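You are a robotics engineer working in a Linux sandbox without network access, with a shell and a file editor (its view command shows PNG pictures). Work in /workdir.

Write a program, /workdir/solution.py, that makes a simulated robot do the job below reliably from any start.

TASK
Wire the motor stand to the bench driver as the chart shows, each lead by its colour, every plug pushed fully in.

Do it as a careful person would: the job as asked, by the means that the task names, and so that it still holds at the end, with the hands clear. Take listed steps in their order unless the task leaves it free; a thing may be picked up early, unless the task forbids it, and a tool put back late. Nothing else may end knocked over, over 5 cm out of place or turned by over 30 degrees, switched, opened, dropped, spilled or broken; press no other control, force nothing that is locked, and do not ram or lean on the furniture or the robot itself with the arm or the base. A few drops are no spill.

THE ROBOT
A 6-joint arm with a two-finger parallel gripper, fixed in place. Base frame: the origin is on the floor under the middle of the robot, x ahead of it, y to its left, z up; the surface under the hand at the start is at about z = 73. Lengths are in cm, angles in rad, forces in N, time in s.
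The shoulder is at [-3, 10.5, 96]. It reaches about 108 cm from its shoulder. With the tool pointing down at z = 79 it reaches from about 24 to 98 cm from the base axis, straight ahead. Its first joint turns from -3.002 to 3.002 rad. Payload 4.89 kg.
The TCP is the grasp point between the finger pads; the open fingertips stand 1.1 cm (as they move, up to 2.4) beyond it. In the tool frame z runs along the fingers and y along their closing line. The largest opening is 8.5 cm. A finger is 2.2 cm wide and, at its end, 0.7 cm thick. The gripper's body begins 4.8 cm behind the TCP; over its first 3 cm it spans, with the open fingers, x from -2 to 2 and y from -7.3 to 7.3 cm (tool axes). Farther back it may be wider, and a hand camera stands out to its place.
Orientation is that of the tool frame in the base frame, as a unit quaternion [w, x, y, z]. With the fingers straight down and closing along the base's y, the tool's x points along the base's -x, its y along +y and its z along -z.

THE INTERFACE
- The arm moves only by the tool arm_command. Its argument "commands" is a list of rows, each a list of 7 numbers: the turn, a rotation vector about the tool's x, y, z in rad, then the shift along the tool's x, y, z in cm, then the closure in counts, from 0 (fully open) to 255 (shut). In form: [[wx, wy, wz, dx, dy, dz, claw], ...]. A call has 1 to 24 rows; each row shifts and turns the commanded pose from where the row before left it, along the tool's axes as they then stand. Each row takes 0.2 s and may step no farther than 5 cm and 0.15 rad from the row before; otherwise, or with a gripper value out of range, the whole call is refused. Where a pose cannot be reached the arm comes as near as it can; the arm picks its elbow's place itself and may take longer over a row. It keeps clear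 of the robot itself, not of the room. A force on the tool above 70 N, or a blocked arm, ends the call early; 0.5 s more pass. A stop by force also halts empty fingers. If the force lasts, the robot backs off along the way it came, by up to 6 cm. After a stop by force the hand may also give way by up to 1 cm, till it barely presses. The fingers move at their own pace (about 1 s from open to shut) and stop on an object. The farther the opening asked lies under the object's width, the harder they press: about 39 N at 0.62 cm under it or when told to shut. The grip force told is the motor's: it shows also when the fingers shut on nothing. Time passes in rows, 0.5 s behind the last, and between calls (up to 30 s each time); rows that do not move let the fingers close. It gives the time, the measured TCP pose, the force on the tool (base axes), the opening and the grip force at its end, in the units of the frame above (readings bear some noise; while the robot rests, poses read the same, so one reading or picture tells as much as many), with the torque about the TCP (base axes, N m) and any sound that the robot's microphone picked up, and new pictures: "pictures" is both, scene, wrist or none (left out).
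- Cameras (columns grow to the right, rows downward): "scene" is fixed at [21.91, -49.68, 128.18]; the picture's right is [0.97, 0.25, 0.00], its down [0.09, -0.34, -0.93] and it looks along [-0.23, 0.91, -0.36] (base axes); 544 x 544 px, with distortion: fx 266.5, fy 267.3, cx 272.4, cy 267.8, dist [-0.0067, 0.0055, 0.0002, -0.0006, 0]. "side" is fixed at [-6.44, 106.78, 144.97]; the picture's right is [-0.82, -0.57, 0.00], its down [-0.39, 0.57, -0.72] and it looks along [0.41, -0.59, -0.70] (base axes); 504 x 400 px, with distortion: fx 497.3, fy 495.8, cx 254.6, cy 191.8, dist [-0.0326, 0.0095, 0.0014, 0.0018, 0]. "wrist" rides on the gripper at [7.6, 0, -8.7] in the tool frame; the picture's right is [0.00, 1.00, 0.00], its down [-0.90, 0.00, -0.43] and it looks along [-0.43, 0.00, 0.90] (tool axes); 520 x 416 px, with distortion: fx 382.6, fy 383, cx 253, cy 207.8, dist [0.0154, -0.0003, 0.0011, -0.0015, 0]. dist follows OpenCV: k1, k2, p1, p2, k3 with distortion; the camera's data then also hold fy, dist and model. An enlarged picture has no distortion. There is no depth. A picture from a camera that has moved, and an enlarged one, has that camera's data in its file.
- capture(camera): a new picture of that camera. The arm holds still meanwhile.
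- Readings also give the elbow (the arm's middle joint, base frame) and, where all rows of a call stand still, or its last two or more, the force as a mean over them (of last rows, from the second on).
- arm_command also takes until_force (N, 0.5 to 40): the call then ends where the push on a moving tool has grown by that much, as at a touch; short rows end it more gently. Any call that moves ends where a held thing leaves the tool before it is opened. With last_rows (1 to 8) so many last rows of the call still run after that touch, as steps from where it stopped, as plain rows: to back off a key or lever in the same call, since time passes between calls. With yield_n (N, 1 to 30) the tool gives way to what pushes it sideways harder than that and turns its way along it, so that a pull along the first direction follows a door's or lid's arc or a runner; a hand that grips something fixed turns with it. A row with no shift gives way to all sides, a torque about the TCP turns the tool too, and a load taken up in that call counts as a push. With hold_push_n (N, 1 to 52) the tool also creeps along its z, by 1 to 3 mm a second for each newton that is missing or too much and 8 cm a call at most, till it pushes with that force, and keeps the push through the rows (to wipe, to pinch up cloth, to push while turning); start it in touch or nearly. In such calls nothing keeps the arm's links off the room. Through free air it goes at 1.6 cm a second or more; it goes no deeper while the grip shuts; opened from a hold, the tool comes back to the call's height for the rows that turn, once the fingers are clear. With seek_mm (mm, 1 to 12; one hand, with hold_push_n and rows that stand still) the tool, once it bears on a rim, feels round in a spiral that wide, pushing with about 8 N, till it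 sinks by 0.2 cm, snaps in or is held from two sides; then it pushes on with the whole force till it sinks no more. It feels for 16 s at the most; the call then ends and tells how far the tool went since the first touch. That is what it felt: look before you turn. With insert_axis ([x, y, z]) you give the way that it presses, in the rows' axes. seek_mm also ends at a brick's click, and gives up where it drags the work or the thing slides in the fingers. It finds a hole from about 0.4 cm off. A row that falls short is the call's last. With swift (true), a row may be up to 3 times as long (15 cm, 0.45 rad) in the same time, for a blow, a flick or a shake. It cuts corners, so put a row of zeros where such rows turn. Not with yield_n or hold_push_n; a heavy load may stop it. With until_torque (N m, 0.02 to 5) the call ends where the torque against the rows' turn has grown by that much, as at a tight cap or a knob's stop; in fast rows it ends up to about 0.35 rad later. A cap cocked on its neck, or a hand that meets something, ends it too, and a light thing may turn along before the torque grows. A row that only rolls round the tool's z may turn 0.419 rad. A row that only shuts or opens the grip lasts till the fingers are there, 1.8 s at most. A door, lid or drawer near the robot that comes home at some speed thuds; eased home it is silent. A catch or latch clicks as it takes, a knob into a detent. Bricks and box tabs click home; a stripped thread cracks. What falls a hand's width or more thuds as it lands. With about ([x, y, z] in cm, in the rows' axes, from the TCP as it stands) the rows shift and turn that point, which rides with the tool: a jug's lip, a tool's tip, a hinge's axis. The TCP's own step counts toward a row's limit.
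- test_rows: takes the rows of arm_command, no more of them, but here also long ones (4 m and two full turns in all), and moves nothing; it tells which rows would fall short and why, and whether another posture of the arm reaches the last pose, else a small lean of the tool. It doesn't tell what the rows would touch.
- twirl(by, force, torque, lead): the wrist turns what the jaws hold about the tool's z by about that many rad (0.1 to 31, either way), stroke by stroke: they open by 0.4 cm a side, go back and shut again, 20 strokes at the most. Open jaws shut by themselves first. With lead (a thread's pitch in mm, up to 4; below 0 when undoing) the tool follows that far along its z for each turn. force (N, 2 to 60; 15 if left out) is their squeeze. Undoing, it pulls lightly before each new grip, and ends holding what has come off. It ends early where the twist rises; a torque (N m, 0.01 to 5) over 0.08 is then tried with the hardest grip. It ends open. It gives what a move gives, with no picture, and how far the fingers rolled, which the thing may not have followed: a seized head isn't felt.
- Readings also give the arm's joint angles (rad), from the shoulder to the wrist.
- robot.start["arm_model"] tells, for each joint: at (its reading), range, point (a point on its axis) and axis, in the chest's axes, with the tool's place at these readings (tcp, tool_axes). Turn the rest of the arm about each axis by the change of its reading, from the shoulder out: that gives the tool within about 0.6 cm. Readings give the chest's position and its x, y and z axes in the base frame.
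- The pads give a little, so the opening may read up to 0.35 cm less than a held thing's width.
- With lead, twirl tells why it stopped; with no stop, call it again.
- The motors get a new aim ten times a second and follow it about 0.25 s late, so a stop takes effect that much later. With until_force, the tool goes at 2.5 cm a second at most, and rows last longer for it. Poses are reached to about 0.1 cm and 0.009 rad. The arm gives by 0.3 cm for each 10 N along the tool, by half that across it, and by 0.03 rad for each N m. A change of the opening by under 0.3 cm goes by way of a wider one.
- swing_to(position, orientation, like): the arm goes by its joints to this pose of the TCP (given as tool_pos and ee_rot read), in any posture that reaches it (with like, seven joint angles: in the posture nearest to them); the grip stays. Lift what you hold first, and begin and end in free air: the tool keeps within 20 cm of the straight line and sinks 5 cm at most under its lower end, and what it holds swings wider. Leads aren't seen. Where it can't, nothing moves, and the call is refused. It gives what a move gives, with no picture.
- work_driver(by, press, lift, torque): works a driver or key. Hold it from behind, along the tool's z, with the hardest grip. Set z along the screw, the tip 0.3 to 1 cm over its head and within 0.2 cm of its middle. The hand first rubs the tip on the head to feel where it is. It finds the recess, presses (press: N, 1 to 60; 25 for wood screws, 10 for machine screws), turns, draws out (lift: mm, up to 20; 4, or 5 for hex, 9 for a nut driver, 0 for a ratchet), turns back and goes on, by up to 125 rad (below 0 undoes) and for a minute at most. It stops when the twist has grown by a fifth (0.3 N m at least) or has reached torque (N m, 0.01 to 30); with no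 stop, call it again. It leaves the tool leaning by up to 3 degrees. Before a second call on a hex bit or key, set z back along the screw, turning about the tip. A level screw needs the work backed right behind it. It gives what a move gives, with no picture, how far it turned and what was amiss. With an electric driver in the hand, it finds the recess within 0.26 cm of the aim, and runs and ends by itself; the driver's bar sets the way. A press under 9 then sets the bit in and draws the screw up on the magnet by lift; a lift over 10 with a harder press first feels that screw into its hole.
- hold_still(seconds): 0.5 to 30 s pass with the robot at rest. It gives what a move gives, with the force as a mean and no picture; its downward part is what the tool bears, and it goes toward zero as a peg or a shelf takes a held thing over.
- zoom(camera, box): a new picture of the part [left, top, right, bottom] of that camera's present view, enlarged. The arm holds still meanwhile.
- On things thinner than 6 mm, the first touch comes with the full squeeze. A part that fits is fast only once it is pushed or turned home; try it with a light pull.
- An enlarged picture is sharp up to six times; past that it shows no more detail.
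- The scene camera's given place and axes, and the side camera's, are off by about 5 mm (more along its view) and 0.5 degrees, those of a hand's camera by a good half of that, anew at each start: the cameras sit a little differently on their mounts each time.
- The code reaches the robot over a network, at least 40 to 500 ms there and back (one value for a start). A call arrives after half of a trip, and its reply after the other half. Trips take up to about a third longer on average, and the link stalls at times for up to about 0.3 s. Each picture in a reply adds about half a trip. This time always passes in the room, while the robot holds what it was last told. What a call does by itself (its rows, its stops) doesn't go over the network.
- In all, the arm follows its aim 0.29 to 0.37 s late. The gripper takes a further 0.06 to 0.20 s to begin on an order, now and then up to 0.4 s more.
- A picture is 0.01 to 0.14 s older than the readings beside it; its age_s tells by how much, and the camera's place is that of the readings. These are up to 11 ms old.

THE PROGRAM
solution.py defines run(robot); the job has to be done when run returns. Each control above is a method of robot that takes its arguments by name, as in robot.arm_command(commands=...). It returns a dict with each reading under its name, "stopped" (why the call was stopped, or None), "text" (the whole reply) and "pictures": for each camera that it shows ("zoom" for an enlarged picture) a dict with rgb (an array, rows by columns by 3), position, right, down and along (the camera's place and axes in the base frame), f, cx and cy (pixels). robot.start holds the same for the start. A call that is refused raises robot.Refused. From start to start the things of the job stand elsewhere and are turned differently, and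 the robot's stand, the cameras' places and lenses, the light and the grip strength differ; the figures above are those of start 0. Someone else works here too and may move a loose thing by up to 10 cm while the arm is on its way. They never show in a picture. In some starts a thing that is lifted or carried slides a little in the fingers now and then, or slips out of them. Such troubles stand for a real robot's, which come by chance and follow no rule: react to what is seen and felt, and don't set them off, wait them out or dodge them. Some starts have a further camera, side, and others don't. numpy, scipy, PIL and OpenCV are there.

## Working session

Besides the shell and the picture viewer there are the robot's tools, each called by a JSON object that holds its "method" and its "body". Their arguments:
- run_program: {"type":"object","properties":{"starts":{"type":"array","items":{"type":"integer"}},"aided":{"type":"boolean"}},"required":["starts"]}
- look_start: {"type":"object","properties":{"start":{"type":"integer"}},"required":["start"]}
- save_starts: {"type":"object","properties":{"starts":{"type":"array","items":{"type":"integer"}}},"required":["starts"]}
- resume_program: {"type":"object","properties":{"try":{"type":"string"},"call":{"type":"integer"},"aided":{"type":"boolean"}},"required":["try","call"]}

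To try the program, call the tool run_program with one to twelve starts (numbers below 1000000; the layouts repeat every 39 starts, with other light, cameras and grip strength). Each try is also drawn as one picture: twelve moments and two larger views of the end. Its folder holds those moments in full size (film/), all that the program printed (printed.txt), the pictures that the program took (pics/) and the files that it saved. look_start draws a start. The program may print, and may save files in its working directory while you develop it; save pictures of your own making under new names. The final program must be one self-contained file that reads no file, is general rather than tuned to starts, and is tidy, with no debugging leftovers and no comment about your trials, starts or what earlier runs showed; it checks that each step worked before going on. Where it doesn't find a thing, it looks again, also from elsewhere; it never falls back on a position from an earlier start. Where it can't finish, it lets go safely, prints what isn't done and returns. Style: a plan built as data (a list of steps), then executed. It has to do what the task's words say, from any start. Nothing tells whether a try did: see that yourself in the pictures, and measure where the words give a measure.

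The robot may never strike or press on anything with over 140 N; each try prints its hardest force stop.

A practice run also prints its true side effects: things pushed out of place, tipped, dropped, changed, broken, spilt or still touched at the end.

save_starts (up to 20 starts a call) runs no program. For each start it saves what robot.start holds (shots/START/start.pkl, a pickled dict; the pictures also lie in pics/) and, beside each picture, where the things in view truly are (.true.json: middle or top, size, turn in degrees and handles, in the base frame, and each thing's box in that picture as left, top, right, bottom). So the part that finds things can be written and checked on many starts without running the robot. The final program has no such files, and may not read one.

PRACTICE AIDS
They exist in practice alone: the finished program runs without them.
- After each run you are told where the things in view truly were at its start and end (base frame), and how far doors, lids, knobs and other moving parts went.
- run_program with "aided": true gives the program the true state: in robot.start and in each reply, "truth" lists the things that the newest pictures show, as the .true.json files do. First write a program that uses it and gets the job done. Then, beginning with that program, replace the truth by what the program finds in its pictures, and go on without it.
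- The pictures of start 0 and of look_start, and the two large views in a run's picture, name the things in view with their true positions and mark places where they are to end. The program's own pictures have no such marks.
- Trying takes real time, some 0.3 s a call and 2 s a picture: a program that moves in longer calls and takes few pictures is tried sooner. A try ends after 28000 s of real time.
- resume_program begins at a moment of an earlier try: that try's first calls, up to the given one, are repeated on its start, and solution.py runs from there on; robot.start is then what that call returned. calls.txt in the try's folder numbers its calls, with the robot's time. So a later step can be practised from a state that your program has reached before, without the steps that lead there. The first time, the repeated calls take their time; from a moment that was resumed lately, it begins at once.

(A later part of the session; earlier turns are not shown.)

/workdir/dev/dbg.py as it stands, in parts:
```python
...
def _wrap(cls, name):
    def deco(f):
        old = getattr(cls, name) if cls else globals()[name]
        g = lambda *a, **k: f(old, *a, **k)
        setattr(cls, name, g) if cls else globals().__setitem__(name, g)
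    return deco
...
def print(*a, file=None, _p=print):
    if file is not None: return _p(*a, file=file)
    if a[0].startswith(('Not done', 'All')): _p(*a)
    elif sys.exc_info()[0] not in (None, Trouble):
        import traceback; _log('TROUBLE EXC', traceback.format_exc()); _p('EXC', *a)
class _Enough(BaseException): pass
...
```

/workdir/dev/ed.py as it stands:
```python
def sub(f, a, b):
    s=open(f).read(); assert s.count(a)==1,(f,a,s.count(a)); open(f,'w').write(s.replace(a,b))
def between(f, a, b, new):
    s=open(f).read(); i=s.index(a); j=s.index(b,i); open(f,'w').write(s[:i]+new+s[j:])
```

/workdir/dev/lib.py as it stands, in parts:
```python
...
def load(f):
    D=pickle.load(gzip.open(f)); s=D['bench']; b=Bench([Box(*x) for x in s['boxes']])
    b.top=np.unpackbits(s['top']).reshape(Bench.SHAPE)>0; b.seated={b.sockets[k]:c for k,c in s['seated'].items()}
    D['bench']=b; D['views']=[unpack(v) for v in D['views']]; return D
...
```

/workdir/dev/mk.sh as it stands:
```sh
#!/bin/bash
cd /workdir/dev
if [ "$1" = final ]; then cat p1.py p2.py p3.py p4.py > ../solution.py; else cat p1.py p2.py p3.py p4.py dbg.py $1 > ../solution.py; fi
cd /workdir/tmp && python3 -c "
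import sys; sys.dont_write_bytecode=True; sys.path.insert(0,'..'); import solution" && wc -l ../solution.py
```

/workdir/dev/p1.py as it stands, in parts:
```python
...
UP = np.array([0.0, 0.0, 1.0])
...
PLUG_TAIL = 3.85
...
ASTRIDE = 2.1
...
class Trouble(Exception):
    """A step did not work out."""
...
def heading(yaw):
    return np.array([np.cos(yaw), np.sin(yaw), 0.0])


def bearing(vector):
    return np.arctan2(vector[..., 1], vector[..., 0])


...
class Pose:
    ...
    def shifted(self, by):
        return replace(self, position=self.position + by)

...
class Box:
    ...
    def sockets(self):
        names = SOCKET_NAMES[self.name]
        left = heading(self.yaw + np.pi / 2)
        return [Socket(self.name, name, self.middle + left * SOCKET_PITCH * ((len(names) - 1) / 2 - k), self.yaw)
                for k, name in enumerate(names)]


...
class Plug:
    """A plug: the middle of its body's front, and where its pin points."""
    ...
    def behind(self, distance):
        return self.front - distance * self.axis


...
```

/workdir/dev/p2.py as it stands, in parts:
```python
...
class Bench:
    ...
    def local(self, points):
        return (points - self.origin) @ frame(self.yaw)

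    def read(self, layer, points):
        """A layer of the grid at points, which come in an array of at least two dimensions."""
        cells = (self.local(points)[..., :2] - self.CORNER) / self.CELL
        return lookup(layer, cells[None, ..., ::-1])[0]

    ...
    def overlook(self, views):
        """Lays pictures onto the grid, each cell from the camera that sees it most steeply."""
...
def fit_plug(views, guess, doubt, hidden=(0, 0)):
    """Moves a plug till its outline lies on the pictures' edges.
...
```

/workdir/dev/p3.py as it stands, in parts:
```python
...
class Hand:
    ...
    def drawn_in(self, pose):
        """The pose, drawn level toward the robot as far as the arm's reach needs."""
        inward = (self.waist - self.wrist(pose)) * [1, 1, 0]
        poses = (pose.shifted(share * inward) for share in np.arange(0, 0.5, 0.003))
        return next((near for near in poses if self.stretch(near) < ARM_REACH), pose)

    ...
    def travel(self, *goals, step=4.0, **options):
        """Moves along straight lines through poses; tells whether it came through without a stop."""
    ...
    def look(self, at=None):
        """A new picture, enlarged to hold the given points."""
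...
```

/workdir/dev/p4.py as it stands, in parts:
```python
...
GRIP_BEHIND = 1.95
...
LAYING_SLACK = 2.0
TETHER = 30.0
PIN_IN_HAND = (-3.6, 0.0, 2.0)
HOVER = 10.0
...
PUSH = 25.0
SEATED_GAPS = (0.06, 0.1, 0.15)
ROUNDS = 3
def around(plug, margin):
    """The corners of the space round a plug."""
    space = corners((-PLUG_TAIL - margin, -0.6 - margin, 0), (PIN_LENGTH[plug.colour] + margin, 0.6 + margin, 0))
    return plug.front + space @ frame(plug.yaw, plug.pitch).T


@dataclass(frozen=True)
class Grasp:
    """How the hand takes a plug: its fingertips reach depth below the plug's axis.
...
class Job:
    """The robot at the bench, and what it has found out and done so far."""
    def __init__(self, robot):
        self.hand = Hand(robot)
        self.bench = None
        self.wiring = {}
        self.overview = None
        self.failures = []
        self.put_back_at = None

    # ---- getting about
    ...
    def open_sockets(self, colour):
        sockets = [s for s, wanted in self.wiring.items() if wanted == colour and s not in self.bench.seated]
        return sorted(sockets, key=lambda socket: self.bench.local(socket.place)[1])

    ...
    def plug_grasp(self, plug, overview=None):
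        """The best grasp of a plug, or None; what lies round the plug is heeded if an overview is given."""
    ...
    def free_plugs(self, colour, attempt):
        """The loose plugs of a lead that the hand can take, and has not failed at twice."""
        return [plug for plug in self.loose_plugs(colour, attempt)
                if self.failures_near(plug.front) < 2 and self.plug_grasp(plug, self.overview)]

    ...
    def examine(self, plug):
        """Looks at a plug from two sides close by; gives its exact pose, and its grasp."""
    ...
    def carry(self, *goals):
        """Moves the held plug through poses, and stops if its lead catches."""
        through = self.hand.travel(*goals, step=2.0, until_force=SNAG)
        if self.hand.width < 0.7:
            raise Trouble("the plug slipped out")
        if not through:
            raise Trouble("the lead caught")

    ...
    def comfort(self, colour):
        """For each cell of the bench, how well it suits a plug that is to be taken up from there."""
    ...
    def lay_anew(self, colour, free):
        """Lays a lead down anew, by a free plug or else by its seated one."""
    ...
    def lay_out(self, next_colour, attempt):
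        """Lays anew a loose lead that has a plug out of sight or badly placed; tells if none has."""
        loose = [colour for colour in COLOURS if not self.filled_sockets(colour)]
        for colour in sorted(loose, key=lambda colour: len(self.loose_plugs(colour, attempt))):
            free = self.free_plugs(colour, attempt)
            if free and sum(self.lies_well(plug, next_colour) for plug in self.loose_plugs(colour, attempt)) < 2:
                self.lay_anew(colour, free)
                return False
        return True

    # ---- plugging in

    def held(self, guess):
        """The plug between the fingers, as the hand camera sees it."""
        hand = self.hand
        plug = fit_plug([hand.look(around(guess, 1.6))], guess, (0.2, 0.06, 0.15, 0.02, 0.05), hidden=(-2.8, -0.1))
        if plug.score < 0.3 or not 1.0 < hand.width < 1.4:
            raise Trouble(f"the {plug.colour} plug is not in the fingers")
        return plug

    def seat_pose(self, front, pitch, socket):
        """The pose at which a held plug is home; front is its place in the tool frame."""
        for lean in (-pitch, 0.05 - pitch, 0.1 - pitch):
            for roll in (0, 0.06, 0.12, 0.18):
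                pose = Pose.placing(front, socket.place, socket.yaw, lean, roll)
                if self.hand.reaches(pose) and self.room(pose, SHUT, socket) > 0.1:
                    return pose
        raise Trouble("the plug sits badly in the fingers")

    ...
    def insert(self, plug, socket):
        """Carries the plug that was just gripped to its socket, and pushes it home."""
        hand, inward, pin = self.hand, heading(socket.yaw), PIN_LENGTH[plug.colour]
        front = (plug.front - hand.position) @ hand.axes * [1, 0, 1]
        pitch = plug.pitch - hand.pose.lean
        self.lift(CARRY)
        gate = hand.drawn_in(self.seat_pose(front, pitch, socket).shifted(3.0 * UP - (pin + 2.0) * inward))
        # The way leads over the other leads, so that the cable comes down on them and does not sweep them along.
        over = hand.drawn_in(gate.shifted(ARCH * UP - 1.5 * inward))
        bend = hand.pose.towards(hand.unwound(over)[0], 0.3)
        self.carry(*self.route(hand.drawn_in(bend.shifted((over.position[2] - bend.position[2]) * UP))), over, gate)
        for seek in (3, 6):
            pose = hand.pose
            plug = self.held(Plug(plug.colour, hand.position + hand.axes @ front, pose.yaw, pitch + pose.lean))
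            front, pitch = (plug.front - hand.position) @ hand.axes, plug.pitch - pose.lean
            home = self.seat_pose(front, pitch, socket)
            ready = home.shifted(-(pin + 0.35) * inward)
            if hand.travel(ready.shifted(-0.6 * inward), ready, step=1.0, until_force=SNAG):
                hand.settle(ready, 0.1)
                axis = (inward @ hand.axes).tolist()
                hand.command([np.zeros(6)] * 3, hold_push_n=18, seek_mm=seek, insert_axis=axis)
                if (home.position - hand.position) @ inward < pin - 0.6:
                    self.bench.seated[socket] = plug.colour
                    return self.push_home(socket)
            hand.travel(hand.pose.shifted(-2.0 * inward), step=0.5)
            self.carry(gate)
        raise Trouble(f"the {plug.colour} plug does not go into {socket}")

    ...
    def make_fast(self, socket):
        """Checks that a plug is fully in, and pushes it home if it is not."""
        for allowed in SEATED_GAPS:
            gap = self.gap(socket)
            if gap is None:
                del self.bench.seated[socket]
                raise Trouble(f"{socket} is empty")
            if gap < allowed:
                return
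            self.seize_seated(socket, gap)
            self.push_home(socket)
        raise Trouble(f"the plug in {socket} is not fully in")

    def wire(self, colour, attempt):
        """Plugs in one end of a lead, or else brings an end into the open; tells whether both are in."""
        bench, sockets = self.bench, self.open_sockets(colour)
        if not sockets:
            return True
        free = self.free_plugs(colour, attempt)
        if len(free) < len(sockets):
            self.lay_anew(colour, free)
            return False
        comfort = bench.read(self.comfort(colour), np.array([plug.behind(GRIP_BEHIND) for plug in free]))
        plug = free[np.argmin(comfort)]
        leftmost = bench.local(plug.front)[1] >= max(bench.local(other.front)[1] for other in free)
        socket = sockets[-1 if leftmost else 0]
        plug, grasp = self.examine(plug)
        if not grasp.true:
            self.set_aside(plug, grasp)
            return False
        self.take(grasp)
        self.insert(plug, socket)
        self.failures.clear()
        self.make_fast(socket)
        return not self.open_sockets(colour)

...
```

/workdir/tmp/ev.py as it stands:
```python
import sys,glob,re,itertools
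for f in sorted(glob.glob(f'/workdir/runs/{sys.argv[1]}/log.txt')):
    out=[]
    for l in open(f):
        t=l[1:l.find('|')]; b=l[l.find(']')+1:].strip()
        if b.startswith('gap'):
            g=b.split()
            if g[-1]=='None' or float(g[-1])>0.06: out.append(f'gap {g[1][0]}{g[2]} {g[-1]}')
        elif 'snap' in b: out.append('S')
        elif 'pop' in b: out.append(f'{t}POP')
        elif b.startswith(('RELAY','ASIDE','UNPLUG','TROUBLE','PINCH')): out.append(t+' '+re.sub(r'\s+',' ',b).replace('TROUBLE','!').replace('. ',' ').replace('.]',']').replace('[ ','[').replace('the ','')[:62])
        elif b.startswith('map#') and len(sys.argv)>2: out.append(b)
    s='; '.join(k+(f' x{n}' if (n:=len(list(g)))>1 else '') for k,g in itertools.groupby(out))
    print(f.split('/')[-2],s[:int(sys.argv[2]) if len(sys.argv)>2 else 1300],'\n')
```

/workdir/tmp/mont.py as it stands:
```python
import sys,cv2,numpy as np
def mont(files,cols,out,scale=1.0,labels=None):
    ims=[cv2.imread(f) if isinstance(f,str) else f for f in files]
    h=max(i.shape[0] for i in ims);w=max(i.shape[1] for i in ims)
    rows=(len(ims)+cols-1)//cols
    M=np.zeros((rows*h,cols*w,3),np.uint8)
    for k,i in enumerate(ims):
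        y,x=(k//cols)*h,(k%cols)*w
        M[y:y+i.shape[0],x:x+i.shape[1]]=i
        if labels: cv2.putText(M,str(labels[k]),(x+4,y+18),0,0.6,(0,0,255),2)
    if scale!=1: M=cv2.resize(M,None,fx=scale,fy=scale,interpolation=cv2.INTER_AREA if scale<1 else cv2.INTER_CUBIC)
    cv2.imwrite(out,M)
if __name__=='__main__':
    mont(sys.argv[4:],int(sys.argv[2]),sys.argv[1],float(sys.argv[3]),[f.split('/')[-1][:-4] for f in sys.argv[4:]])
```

View /workdir/runs/027_start238/film.png

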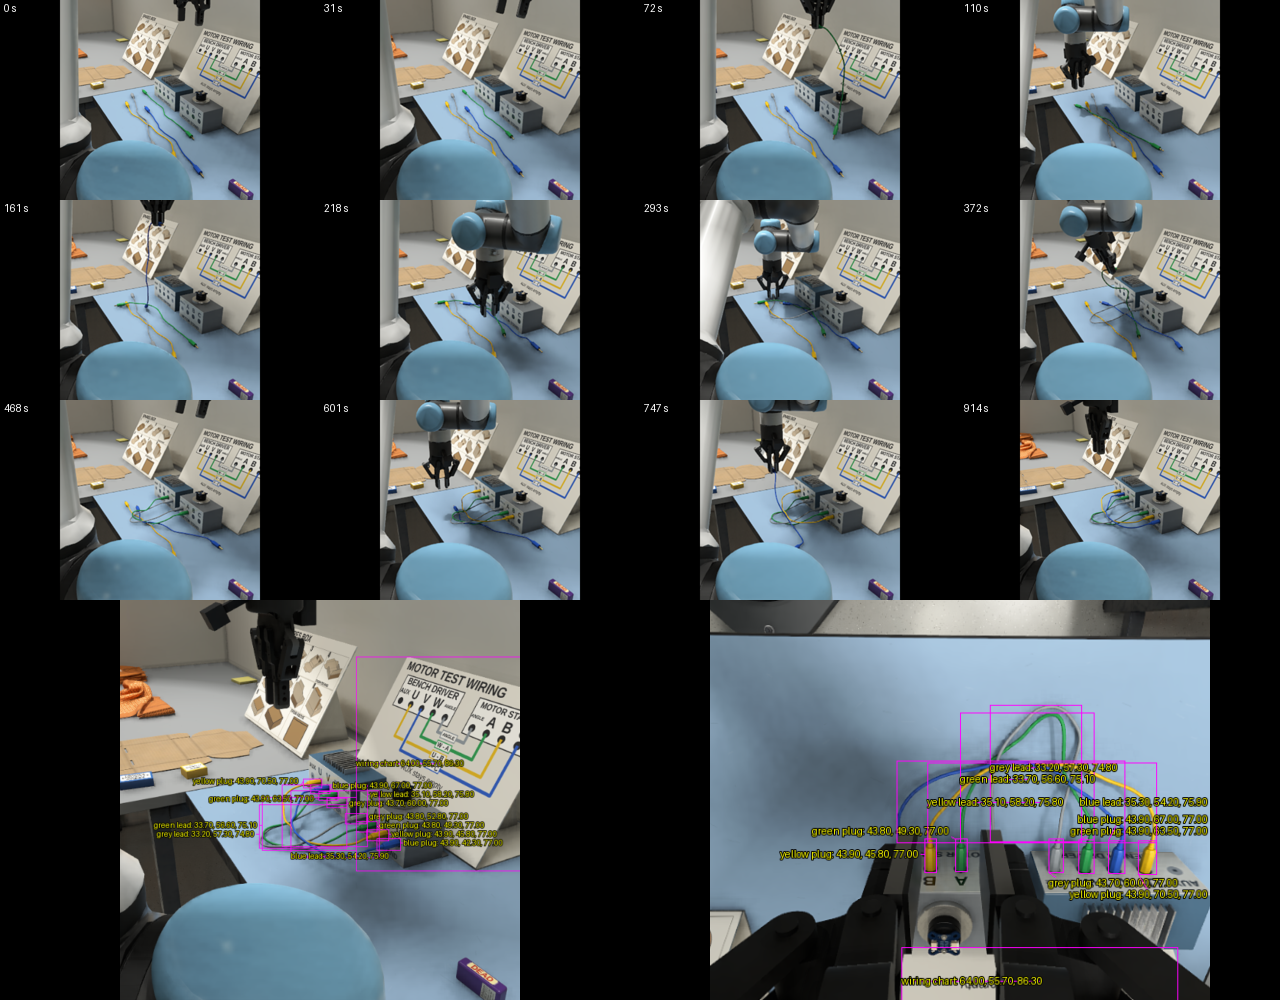

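```bash
cd /workdir/runs; sh(){ sed -E 's/stopped in row ([0-9]+): (.{22}).*(\[.*\])$/row \1 \2 \3/' | cut -c1-175; }; grep -B3 -A2 "heard: thud" 02[567]_*/log.txt | sed 's/.log.txt//' | sh; echo; grep -B5 -A3 "not in the fingers" 027_start270/log.txt | sh; for s in 238 269 271; do echo $s; grep "map#\|RELAY\|ASIDE\|TROUBLE\|UNPLUG\|gap " 027_start$s/log.txt | grep -B7 -A1 UNPLUG | sh; done
```

```text
026_start231-[145|212] RELAY yellow from [ -6. -31.] landing [-12. -12.] rest [ -3. -42.] 0.5s
026_start231-[153|214]    stop [48.83 37.92 75.41] F [ 0.2 -0.8  0.1] w 2.16 row 11 the force on the tool  []
026_start231-[155|215]   seize [-0.09  0.14  0.15] z 75.44 lean 0.00 roll 0.00 yaw -1.62 open 2.10 width 1.19
026_start231:[176|235]    stop [ 43.46  53.81 116.53] F [-0.5 -0.6  0.4] w 1.19  ['heard: thud']
026_start231-[204|263]    stop [51.65 26.19 75.44] F [-0.3 -0.1  1.3] w 1.19 row 11 the force on the tool  []
026_start231-[218|272] map#5 grey[-12,-2] grey[-1,-17] gree[-16,19] gree[-16,-22]h yell[-2,-45] yell[-13,-6] blue[-19,-21] blue[-22,20]
--
027_start270-[127|153] RELAY yellow from [ -6. -31.] landing [ -9. -24.] rest [-10.  14.] 0.4s
027_start270-[134|156]    stop [49.09 37.71 75.41] F [ 0.8 -1.   0.2] w 2.17 row 12 the force on the tool  []
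027_start270-[136|157]   seize [ 0.13 -0.05  0.07] z 75.43 lean 0.00 roll 0.00 yaw -1.62 open 2.10 width 1.21
027_start270:[153|186]    stop [ 46.18  44.53 111.1 ] F [ 0.3 -0.4  0.7] w 1.21  ['heard: thud']
027_start270-[183|228]    stop [44.46 82.22 75.43] F [0.9 0.1 0.8] w 1.21 row 12 the force on the tool  []
027_start270-[197|237] map#5 grey[-2,-18] grey[-13,-4]h gree[-16,19] gree[-17,-22]onh yell[-9,-25]h yell[-10,16] blue[-22,20] blue[-19,-21]h

[280|313] map#10 grey[-3,-23] gree[-9,-17]h gree[-18,16] yell[-8,-24] yell[-10,17] blue[-22,20] blue[-19,-21]
[288|319]   fit#11 grey moved [ 0.01  0.02 -0.12] z 0.58 yaw -0.53 pitch 0.01 score 0.40
[296|322]    stop [49.95 46.57 75.52] F [-0.58  0.13  3.23] w 2.16 row 12 the force on the tool  []
[297|323]   seize [ 0.08 -0.11  0.07] z 75.54 lean 0.12 roll 0.00 yaw -0.53 open 2.10 width 1.20
[315|352]   fit#12 grey moved [-0.39  0.02 -0.25] z 6.55 yaw -0.02 pitch 0.02 score 0.28
[315|352] TROUBLE the grey plug is not in the fingers
[327|368]    stop [49.92 46.79 75.55] F [ 1.2 -0.2  1.3] w 1.2 row 13 the force on the tool  []
[340|380] map#13 grey[-3,-23] gree[-18,17] gree[-7,-18] yell[-16,-24] yell[-9,16] blue[-22,20] blue[-19,-21]
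[349|389]   fit#14 grey moved [-0.02 -0.   -0.07] z 0.63 yaw -0.57 pitch -0.09 score 0.41
238
[593|621] map#29 blue[0,-27] blue[-12,9]
[647|694]   gap driver V -0.07
[656|699] map#33 blue[-6,-15]
[665|706] ASIDE blue [ -7. -13.]
[679|720] TROUBLE the plug slipped out
[692|727] map#35 blue[-5,-14]G
[692|728] RELAY blue from [0. 9.] landing [-18. -19.] rest [-11.  19.] 0.6s
[692|728] UNPLUG driver V
[774|809] map#36 blue[-10,21] blue[-18,-19]
269
[41|38] RELAY green from [  2. -29.] landing [-10.  16.] rest [-18. -21.] 0.5s
[119|124] map#3 grey[-13,-17]h grey[-13,24] gree[-18,-23] gree[-10,17] yell[-13,-31] yell[-16,10] blue[-5,-35] blue[-9,6]
[129|133] RELAY blue from [ -6. -33.] landing [-16.  18.] rest [ -9. -18.] 0.6s
[210|237] map#5 grey[-13,24] grey[-13,-17]h gree[-18,-23] gree[-10,17] yell[-13,-31] yell[-16,10] blue[-9,-20] blue[-16,20]h
[263|298]   gap stand ANGLE -0.07
[272|306] map#9 grey[-13,21]X gree[-10,17]h gree[-18,-23] yell[-13,-31] yell[-16,10]h blue[-9,-20] blue[-16,20]X
[272|306] RELAY grey from [-0. -6.] landing [-8. 13.] rest [ -5. -25.] 0.6s
[272|306] UNPLUG stand ANGLE
[350|399] map#10 grey[-5,-27] grey[-9,13]h gree[-18,-23] gree[-9,17]h yell[-13,-31] yell[-16,10] blue[-9,-20] blue[-14,20]
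271
[179|184]   gap driver ANGLE -0.04
[189|191] map#7 grey[-10,-21] gree[-1,-27] gree[-8,13] yell[-15,19] yell[-14,-22] blue[-21,-29] blue[-20,12]
[244|249]   gap stand ANGLE -0.04
[254|258] map#11 gree[-1,-27] gree[-8,13] yell[-14,-22] yell[-15,19] blue[-21,-29] blue[-20,12]
[310|311]   gap driver W -0.05
[320|318] map#15 gree[-3,-19]G yell[-14,-22] yell[-15,19] blue[-20,12] blue[-21,-29]
[320|319] RELAY green from [0. 5.] landing [ -9. -21.] rest [-10.  17.] 0.6s
[320|319] UNPLUG driver W
[402|395] map#16 gree[-10,18] gree[-9,-21] yell[-15,19] yell[-14,-22] blue[-21,-29] blue[-20,12]
```

```bash
cd /workdir/dev; mkdir -p bak27; cp p?.py bak27/; python3 - <<'E'
from ed import *
between('p4.py','        free = self.free_plugs(colour, attempt)\n        if len(free) < len(sockets):','        if not grasp.true:','''        free = self.free_plugs(colour, attempt)
        if len(free) < len(sockets):
            self.lay_anew(colour, free)
            return False
        free.sort(key=lambda plug: bench.local(plug.front)[1])
        # That end goes in first which leaves the other one in the better place.
        left_at = np.array([dragged(other, socket) for other, socket in zip(free[::-1], sockets)])
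        first = np.argmax(bench.read(self.comfort(colour), left_at))
        plug, grasp = self.examine(free[first])
        socket = sockets[first]
''')
sub('p4.py','''@dataclass(frozen=True)
class Grasp:''','''def dragged(plug, socket):
    """Where a loose plug comes to lie when the other end of its lead is carried to a socket."""
    bend = socket.place - 2 * PLUG_TAIL * heading(socket.yaw)
    away = plug.behind(GRIP_BEHIND) - bend
    return bend + away * min(DRAG_RADIUS / np.linalg.norm(away), 1)


@dataclass(frozen=True)
class Grasp:''')
sub('p4.py','TETHER = 30.0\n','''# How far from its seated end a lead's loose plug can lie, and how near it is drawn while that end goes in.
TETHER = 30.0
DRAG_RADIUS = 24.0
''')
E
cat > t24.py <<'E'
from lib import *
class R:
    start=pickle.load(open('../shots/0/start.pkl','rb'))
W={'grey':('ANGLE','ANGLE'),'green':('A','W'),'yellow':('B','U'),'blue':('C','V')}
for f,c in (('027_start238/map029','blue'),('027_start269/map005','grey'),('027_start271/map011','green')):
    D=load(f'../runs/{f}.pkz'); j=Job(R); j.hand.opening=ASTRIDE; b=j.bench=D['bench']; ov=j.overview=b.overlook(D['views']); L=b.local
    S=[b.sockets['stand',W[c][0]],b.sockets['driver',W[c][1]]]; free=sorted(ov.plugs(c)[:2],key=lambda p:L(p.front)[1])
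    left=np.array([dragged(o,s) for o,s in zip(free[::-1],S)]); print(f,L(left)[:,:2].round().tolist(),b.read(j.comfort(c),left))
E
python3 t24.py; python3 - <<'E'
import sys; sys.path.insert(0,'/workdir/tmp')
from mont import mont; import cv2
fs=['d011_fit','d012_fit','d015_fit']
mont([cv2.imread(f'/workdir/runs/027_start270/{f}.jpg')[:,-520:] for f in fs],3,'/workdir/tmp/m1.png',0.9,fs)
E
```

```text
027_start238/map029 [[-13.0, 7.0], [-2.0, -15.0]] [33.95 31.52]
027_start269/map005 [[-12.0, 18.0], [-13.0, -15.0]] [42.23 41.68]
027_start271/map011 [[-7.0, 11.0], [-3.0, -18.0]] [33.23 33.02]
```

View /workdir/tmp/m1.png

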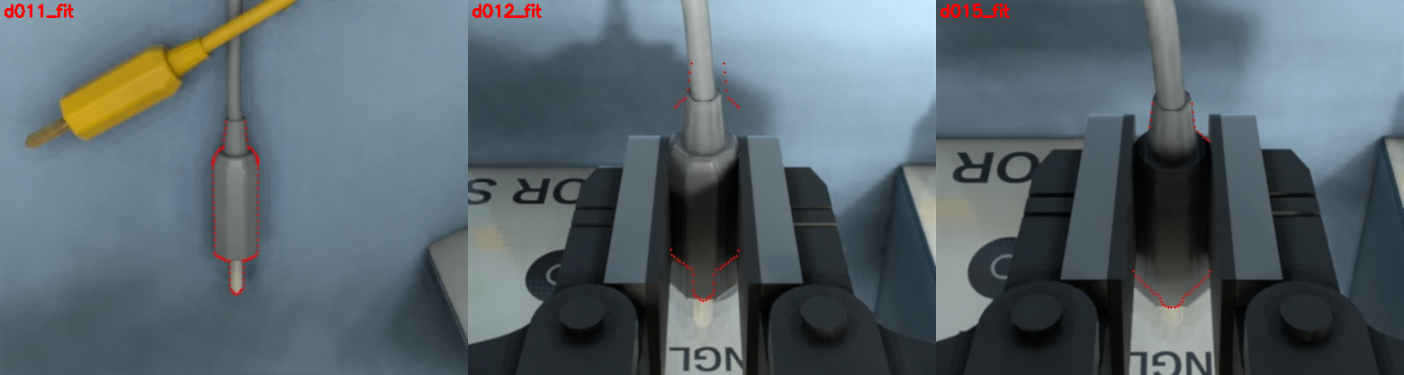

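```bash
cd /workdir/tmp; cat > hs.py <<'E'
import re,glob,sys,os,numpy as np
S={};again=0;N=0
for d in sorted(sum([glob.glob('/workdir/runs/'+p) for p in sys.argv[1:]],[])):
    L=open(d+'/log.txt').read().split('\n'); prev=None
    for l in L:
        m=re.search(r'fit#(\d+) (\w+) moved \[(.*?)\] z (\S+) yaw (\S+) pitch (\S+) score (\S+)',l)
        if not m: continue
        h=os.path.exists(f'{d}/held{int(m[1]):03d}.pkz')
        if h:
            S.setdefault(m[2],[]).append((float(m[7]),*map(float,m[3].split()),float(m[6]),d[14:]+'#'+m[1])); N+=1
            if prev: again+=1; print('again',d[14:],m[1])
        prev=h
for c,T in S.items():
    A=np.array([t[:5] for t in T]); print(c,len(T),'score pct',np.percentile(A[:,0],[0,5,50,95]).round(2),'sd',A[:,1:].std(0).round(2)); print('   ',[(t[0],t[5]) for t in sorted(T)[:5]])
print(N,again)
E
python3 hs.py '022_*' '025_*' '026_*' '027_*'
```

```text
grey 94 score pct [0.28 0.39 0.48 0.53] sd [0.07 0.03 0.07 0.03]
    [(0.28, '027_start270#12'), (0.38, '025_start158#7'), (0.38, '027_start269#16'), (0.38, '026_start231#13'), (0.39, '027_start270#15')]
green 93 score pct [0.56 0.66 0.7  0.73] sd [0.05 0.03 0.08 0.02]
    [(0.56, '027_start269#20'), (0.64, '026_start233#20'), (0.64, '027_start271#13'), (0.65, '027_start271#18'), (0.66, '022_start5017#12')]
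yellow 92 score pct [0.64 0.68 0.71 0.75] sd [0.05 0.03 0.07 0.03]
    [(0.64, '026_start233#28'), (0.66, '027_start271#26'), (0.67, '027_start271#30'), (0.68, '022_start5053#29'), (0.68, '022_start5017#24')]
blue 92 score pct [0.57 0.63 0.67 0.71] sd [0.06 0.03 0.08 0.02]
    [(0.57, '027_start257#32'), (0.62, '026_start233#37'), (0.62, '027_start271#38'), (0.62, '022_start5017#28'), (0.63, '022_start5014#39')]
371 0
```

```bash
cd /workdir/tmp; cat > sn.py <<'E'
import re,glob,sys,numpy as np
out=[];stage={}
for d in sorted(sum([glob.glob('/workdir/runs/'+p) for p in sys.argv[1:]],[])):
    L=open(d+'/log.txt').read().split('\n'); G=[float(l.split()[-1]) for l in L if ' gap ' in l and 'None' not in l]; med=np.median(G)
    for i,l in enumerate(L):
        if ' gap ' in l and 'None' not in l and float(l.split()[-1])>=0.06:
            after=''.join(L[i+1:i+5]); before=L[i-4:i]
            if 'seize' not in L[i+1]+L[i+2]: continue
            nxt=next(x for x in L[i+1:] if ' gap ' in x)
            out.append((round(float(l.split()[-1])-med,2),'snap-later' if 'snap' in after else 'snapped',l.split()[-3][0]+l.split()[-2],round(float(nxt.split()[-1])-med,2),d[14:]))
        if 'snap' in l:
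            k='seek' if 'sank' in l else 'push' if 'force on' in l else 'other'; stage[k]=stage.get(k,0)+1
for o in sorted(out): print(*o)
print(stage)
E
python3 sn.py '018_*' '022_*' '025_*' '026_*' '027_*'
```

```text
Traceback (most recent call last):
  File "/workdir/tmp/sn.py", line 8, in <module>
    if 'seize' not in L[i+1]+L[i+2]: continue
                             ~^^^^^
IndexError: list index out of range
```

```bash
cd /workdir/tmp; sed -i "s/L\[i+1\]+L\[i+2\]/''.join(L[i+1:i+3])/" sn.py; python3 sn.py '018_*' '022_*' '025_*' '026_*' '027_*'
```

```text
0.06 snapped sANGLE 0.0 025_start170
0.08 snapped sA -0.03 025_start169
0.08 snapped sB -0.02 026_start233
0.1 snapped dANGLE 0.02 027_start265
0.11 snapped dW -0.03 025_start174
0.13 snapped dANGLE 0.04 027_start270
0.13 snapped dW 0.02 027_start268
0.14 snapped dANGLE -0.02 027_start257
0.14 snapped dU -0.02 025_start165
0.14 snapped dV -0.04 026_start231
0.14 snapped dV -0.0 022_start5030
0.14 snapped sANGLE -0.02 022_start5017
0.16 snap-later dV -0.02 018_start24
0.16 snapped dANGLE 0.01 026_start231
0.21 snap-later dU -0.02 027_start234
0.22 snapped dANGLE 0.01 018_start36
0.24 snap-later dANGLE 0.0 026_start223
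0.28 snap-later dV 0.02 027_start268
0.3 snap-later dW 0.02 026_start233
0.32 snap-later dV -0.05 025_start161
0.35 snap-later dU 0.02 027_start268
0.38 snap-later dV -0.02 018_start1
0.39 snap-later dU -0.07 025_start161
0.42 snap-later dV -0.03 018_start6
0.43 snap-later dU -0.06 018_start6
0.43 snap-later dU -0.04 026_start228
0.48 snap-later dW -0.01 027_start269
0.6 snap-later dV -0.05 027_start257
{'seek': 350, 'push': 96}
```

```bash
cd /workdir/dev; python3 - <<'E'
from ed import *
between('p4.py','def dragged(plug, socket):','@dataclass(frozen=True)\nclass Grasp:','''def dragged(plug, socket):
    """A loose plug as it comes to lie when the other end of its lead is carried to a socket."""
    away = (plug.front - socket.place + 2 * PLUG_TAIL * heading(socket.yaw)) * [1, 1, 0]
    excess = 1 - DRAG_RADIUS / np.linalg.norm(away)
    return replace(plug, front=plug.front - excess * away, yaw=bearing(away)) if excess > 0 else plug


''')
sub('p4.py','DRAG_RADIUS = 24.0','DRAG_RADIUS = 26.0')
between('p4.py','    def wire(self, colour, attempt):','        if not grasp.true:','''    def first_end(self, plugs, sockets):
        """The plug and socket to begin with: those that leave the lead's other end in the better place."""
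        plugs = sorted(plugs, key=lambda plug: self.bench.local(plug.front)[1])
        others = [dragged(other, socket) for other, socket in zip(plugs[::-1], sockets)]
        places = np.array([other.behind(GRIP_BEHIND) for other in others])
        merits = self.bench.read(self.comfort(plugs[0].colour), places)
        first = np.argmax(merits - [10 * (self.plug_grasp(other) is None) for other in others])
        return plugs[first], sockets[first]

    def wire(self, colour, attempt):
        """Plugs in one end of a lead, or else brings an end into the open; tells whether both are in."""
        sockets = self.open_sockets(colour)
        if not sockets:
            return True
        free = self.free_plugs(colour, attempt)
        if len(free) < len(sockets):
            self.lay_anew(colour, free)
            return False
        plug, socket = self.first_end(free, sockets)
        plug, grasp = self.examine(plug)
''')
between('p4.py','    def held(self, guess):','    def seat_pose','''    def held(self, colour, front, pitch):
        """The held plug's front and pitch in the tool frame; if unclear, it is viewed before another background."""
        hand = self.hand
        for _ in range(3):
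            pose = hand.pose
            guess = Plug(colour, hand.position + hand.axes @ front, pose.yaw, pitch + pose.lean)
            plug = fit_plug([hand.look(around(guess, 1.6))], guess, (0.2, 0.06, 0.15, 0.02, 0.05), hidden=(-2.8, -0.1))
            if plug.score > 0.35 and 1.0 < hand.width < 1.4:
                return (plug.front - hand.position) @ hand.axes, plug.pitch - pose.lean
            self.carry(hand.drawn_in(pose.shifted(1.5 * UP - 4.5 * heading(pose.yaw))))
        raise Trouble(f"the {colour} plug is not seen between the fingers")

''')
between('p4.py','            pose = hand.pose\n            plug = self.held(','            home = self.seat_pose','''            front, pitch = self.held(plug.colour, front, pitch)
''')
sub('p4.py','if hand.travel(ready.shifted(-0.6 * inward), ready,','if hand.travel(gate, ready.shifted(-0.6 * inward), ready,')
sub('p4.py','''            if gap < allowed:
                return
''','''            # What most plugs read is taken as the error of the measure.
            self.gaps[socket] = gap
            if gap - min(np.median(list(self.gaps.values())), 0.02) < allowed:
                return
''')
sub('p4.py','SEATED_GAPS = (0.06, 0.1, 0.15)','SEATED_GAPS = (0.08, 0.11, 0.14)')
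sub('p4.py','        self.failures = []\n','        self.failures = []\n        self.gaps = {}\n')
E
sed -i "s/left=np.array.*/p,s=j.first_end(free,S); print(f,L(p.front)[:2].round(),s,[(L(o.front)[:2].round().tolist(),j.plug_grasp(o) is None) for o in map(dragged,free[::-1],S)])/" t24.py; python3 t24.py
cat > x_held.py <<'E'
_cnt = [0]
@_wrap(None, 'fit_plug')
def _(old, views, guess, doubt, hidden=(0, 0)):
    p = old(views, guess, doubt, hidden)
    if hidden[0] < 0:
        _cnt[0] += 1
        if _cnt[0] % 3: return replace(p, score=0.0)
    return p
@_wrap(Job, 'wire')
def _(old, s, colour, attempt):
    if colour == 'yellow': raise _Enough()
    return old(s, colour, attempt)
E
./mk.sh x_held.py
```

```text
027_start238/map029 [  0. -27.] stand C [([-12.0, 9.0], False), ([-2.0, -17.0], True)]
027_start269/map005 [-13. -17.] stand ANGLE [([-12.0, 20.0], False), ([-13.0, -17.0], False)]
027_start271/map011 [-8. 13.] driver W [([-8.0, 13.0], False), ([-2.0, -20.0], False)]
1557 ../solution.py
```

{"method": "run_program", "body": {"starts": [270,271,269], "aided": true}}

```text
start 270: the program ran to its end; ended at 677 s after 233 calls; force stops 0; side effects: none; picture: runs/028_start270/film.png
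truly, at the start (base frame, cm): green lead middle [48.5, 64.6, 73.5]; green plug middle [49.9, 83.9, 73.6], turned 169.0 degrees; green plug middle [55.6, 47.2, 73.6], turned 129.0 degrees; grey lead middle [49.6, 57.6, 73.5]; grey plug middle [46.2, 76.8, 73.6], turned 174.0 degrees; grey plug middle [57.7, 39.8, 73.6], turned 26.0 degrees; yellow lead middle [51.1, 56.0, 73.3]; yellow plug middle [52.2, 75.5, 73.6], turned -1.0 degrees; yellow plug middle [48.8, 36.5, 73.6], turned -8.0 degrees; blue lead middle [34.0, 68.1, 73.3]; blue plug middle [32.7, 87.9, 73.6], turned -15.0 degrees; blue plug middle [35.2, 48.4, 73.6], turned -124.0 degrees
truly, at the end (base frame, cm): green lead middle [43.8, 67.0, 75.2]; green plug middle [53.9, 73.5, 77.0], turned -90.0 degrees; green plug middle [53.9, 59.2, 77.0], turned -90.0 degrees; grey lead middle [43.4, 65.0, 75.3]; grey plug middle [53.8, 70.0, 77.0], turned 27.0 degrees; grey plug middle [53.8, 62.7, 77.0], turned 76.0 degrees; yellow lead middle [44.4, 64.8, 73.3]; yellow plug middle [46.1, 45.1, 73.6], turned -63.0 degrees; yellow plug middle [43.5, 84.5, 73.6], turned -83.0 degrees; blue lead middle [32.8, 67.9, 73.3]; blue plug middle [32.7, 87.7, 73.6], turned -111.0 degrees; blue plug middle [32.8, 48.1, 73.6], turned 3.0 degrees; wiring chart middle [74.5, 66.5, 86.3], turned -90.0 degrees
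truly, parts that move: brown spares box right back ear turns from 90 (shut) to 0 (open) degrees: 0 at the start, 0 to 0 on the way, 0 at the end; brown spares box right lid wing turns from 90 (shut) to 0 (open) degrees: 0 at the start, 0 to 0 on the way, 0 at the end; brown spares box right side turns from 90 (shut) to 0 (open) degrees: 0 at the start, 0 to 0 on the way, 0 at the end
Not done: cut off by the debug limit

start 271: the program ran to its end; ended at 433 s after 152 calls; force stops 0; side effects: none; picture: runs/028_start271/film.png
truly, at the start (base frame, cm): green lead middle [39.8, 52.3, 73.3]; green plug middle [40.5, 72.1, 73.6], turned -155.0 degrees; green plug middle [39.0, 32.6, 73.6], turned -137.0 degrees; grey lead middle [33.4, 57.6, 73.3]; grey plug middle [32.2, 77.3, 73.6], turned -24.0 degrees; grey plug middle [34.5, 37.9, 73.6], turned -114.0 degrees; yellow lead middle [29.8, 56.5, 73.3]; yellow plug middle [29.2, 76.3, 73.6], turned -89.0 degrees; yellow plug middle [30.3, 36.7, 73.6], turned -124.0 degrees; blue lead middle [24.1, 49.5, 73.3]; blue plug middle [24.6, 69.3, 73.6], turned -20.0 degrees; blue plug middle [23.6, 29.7, 73.6], turned -129.0 degrees
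truly, at the end (base frame, cm): green lead middle [34.0, 58.0, 75.1]; green plug middle [43.9, 63.5, 77.0], turned 89.0 degrees; green plug middle [43.9, 49.3, 77.0], turned -176.0 degrees; grey lead middle [33.0, 57.0, 75.2]; grey plug middle [43.8, 60.0, 77.0], turned -123.0 degrees; grey plug middle [43.8, 52.8, 77.0], turned -94.0 degrees; yellow lead middle [29.7, 56.5, 73.3]; yellow plug middle [29.2, 76.3, 73.6], turned -76.0 degrees; yellow plug middle [30.3, 36.7, 73.6], turned -140.0 degrees; blue lead middle [24.1, 49.5, 73.3]; blue plug middle [24.6, 69.3, 73.6], turned -22.0 degrees; blue plug middle [23.6, 29.7, 73.6], turned -113.0 degrees; dead battery middle [37.1, 14.0, 74.4], turned -82.0 degrees
truly, parts that move: brown spares box right back ear turns from 90 (shut) to 0 (open) degrees: 0 at the start, 0 to 0 on the way, 0 at the end; brown spares box right side turns from 90 (shut) to 0 (open) degrees: 0 at the start, 0 to 0 on the way, 0 at the end; brown spares box right lid wing turns from 90 (shut) to 0 (open) degrees: 0 at the start, 0 to 0 on the way, 0 at the end
Not done: cut off by the debug limit

start 269: the program ran to its end; ended at 691 s after 227 calls; force stops 0; side effects: none; picture: runs/028_start269/film.png
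truly, at the start (base frame, cm): green lead middle [43.1, 48.0, 73.3]; green plug middle [39.7, 67.5, 73.6], turned -143.0 degrees; green plug middle [46.5, 28.5, 73.6], turned -124.0 degrees; grey lead middle [31.2, 62.2, 73.3]; grey plug middle [31.3, 81.9, 73.6], turned -28.0 degrees; grey plug middle [31.2, 42.5, 73.6], turned -118.0 degrees; yellow lead middle [29.8, 47.6, 73.3]; yellow plug middle [28.2, 67.4, 73.6], turned -86.0 degrees; yellow plug middle [31.4, 27.9, 73.6], turned -121.0 degrees; blue lead middle [37.4, 43.7, 73.3]; blue plug middle [35.6, 63.4, 73.6], turned -14.0 degrees; blue plug middle [39.2, 23.9, 73.6], turned -122.0 degrees
truly, at the end (base frame, cm): green lead middle [33.6, 56.9, 75.0]; green plug middle [43.9, 63.5, 77.0], turned 116.0 degrees; green plug middle [43.9, 49.2, 77.0], turned 90.0 degrees; grey lead middle [33.2, 57.2, 75.1]; grey plug middle [43.8, 60.0, 77.0], turned 168.0 degrees; grey plug middle [43.8, 52.7, 77.0], turned 55.0 degrees; yellow lead middle [29.7, 47.6, 73.3]; yellow plug middle [28.2, 67.4, 73.6], turned -132.0 degrees; yellow plug middle [31.4, 27.9, 73.6], turned -140.0 degrees; blue lead middle [31.2, 58.2, 73.8]; blue plug middle [31.9, 77.9, 73.6], turned 172.0 degrees; blue plug middle [35.1, 39.2, 73.6], turned 36.0 degrees; wiring chart middle [64.5, 56.5, 86.3], turned -90.0 degrees
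truly, parts that move: brown spares box right back ear turns from 90 (shut) to 0 (open) degrees: 0 at the start, 0 to 0 on the way, 0 at the end; brown spares box right lid wing turns from 90 (shut) to 0 (open) degrees: 0 at the start, 0 to 0 on the way, 0 at the end
Not done: cut off by the debug limit
```

```bash
cd /workdir; ls; ls dev tmp runs | head -120; cd tmp; python3 ev.py '028_*'
```

```text
dev
pics
runs
shots
solution.py
start0
tmp
dev:
bak22
bak25
bak26
bak27
base.py
dbg.py
ed.py
geo.py
lib.py
mk.sh
old
p1.py
p2.py
p3.py
p4.py
t1.py
t10.py
t11.py
t12.py
t13.py
t14.py
t15.py
t16.py
t17.py
t18.py
t19.py
t2.py
t20.py
t21.py
t22.py
t23.py
t24.py
t3.py
t4.py
t5.py
t6.py
t7.py
t8.py
t9.py
x1.py
x2.py
x3.py
x4.py
x_held.py
x_unplug.py

runs:
004_start0
005_start0
006_start0
007_start0
008_start15
008_start22
008_start3
008_start30
008_start33
008_start36
008_start5
008_start6
009_start0
010_start0
011_start36
012_start0
013_start0
013_start1
013_start12
013_start16
013_start2
013_start20
013_start24
013_start29
013_start30
013_start36
013_start7
013_start9
014_start0
014_start1
014_start16
014_start2
014_start20
014_start29
014_start30
014_start36
015_start1
015_start12
015_start2
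015_start29
015_start36
015_start9
016_start1
016_start2
016_start22
016_start30
016_start33
016_start36
016_start5
016_start6
016_start7
017_start12
017_start2
017_start9
018_start1
018_start15
018_start22
018_start24
018_start30
018_start33
018_start36
018_start6
018_start7
018_start8
022_start24
022_start5004
022_start5009
022_start5011
022_start5014
022_start5017
022_start5020
022_start5030
028_start269 42 RELAY green from [2 -29] landing [-10 16] rest [-18 -21] 0.6s; 131 RELAY blue from [-5 -33] landing [-17 18] rest [-9 -18] 0.5s; S; 287 RELAY grey from [-0 -6] landing [-7 13] rest [-4 -25] 0.4s; 287 UNPLUG stand ANGLE; 306POP; S x2; gap dW 0.15; S x2 

028_start270 42 RELAY green from [-5 14] landing [-15 -22] rest [-16 16] 0.5s; 129 RELAY yellow from [-6 -31] landing [-10 -23] rest [-11 15] 0.4; 310 ! grey plug does not go into driver ANGLE; S; 416 ASIDE grey [-3 -20]; S x3 

028_start271 43 RELAY green from [-6 -24] landing [-8 13] rest [-1 -25] 0.5s; S x4 
```

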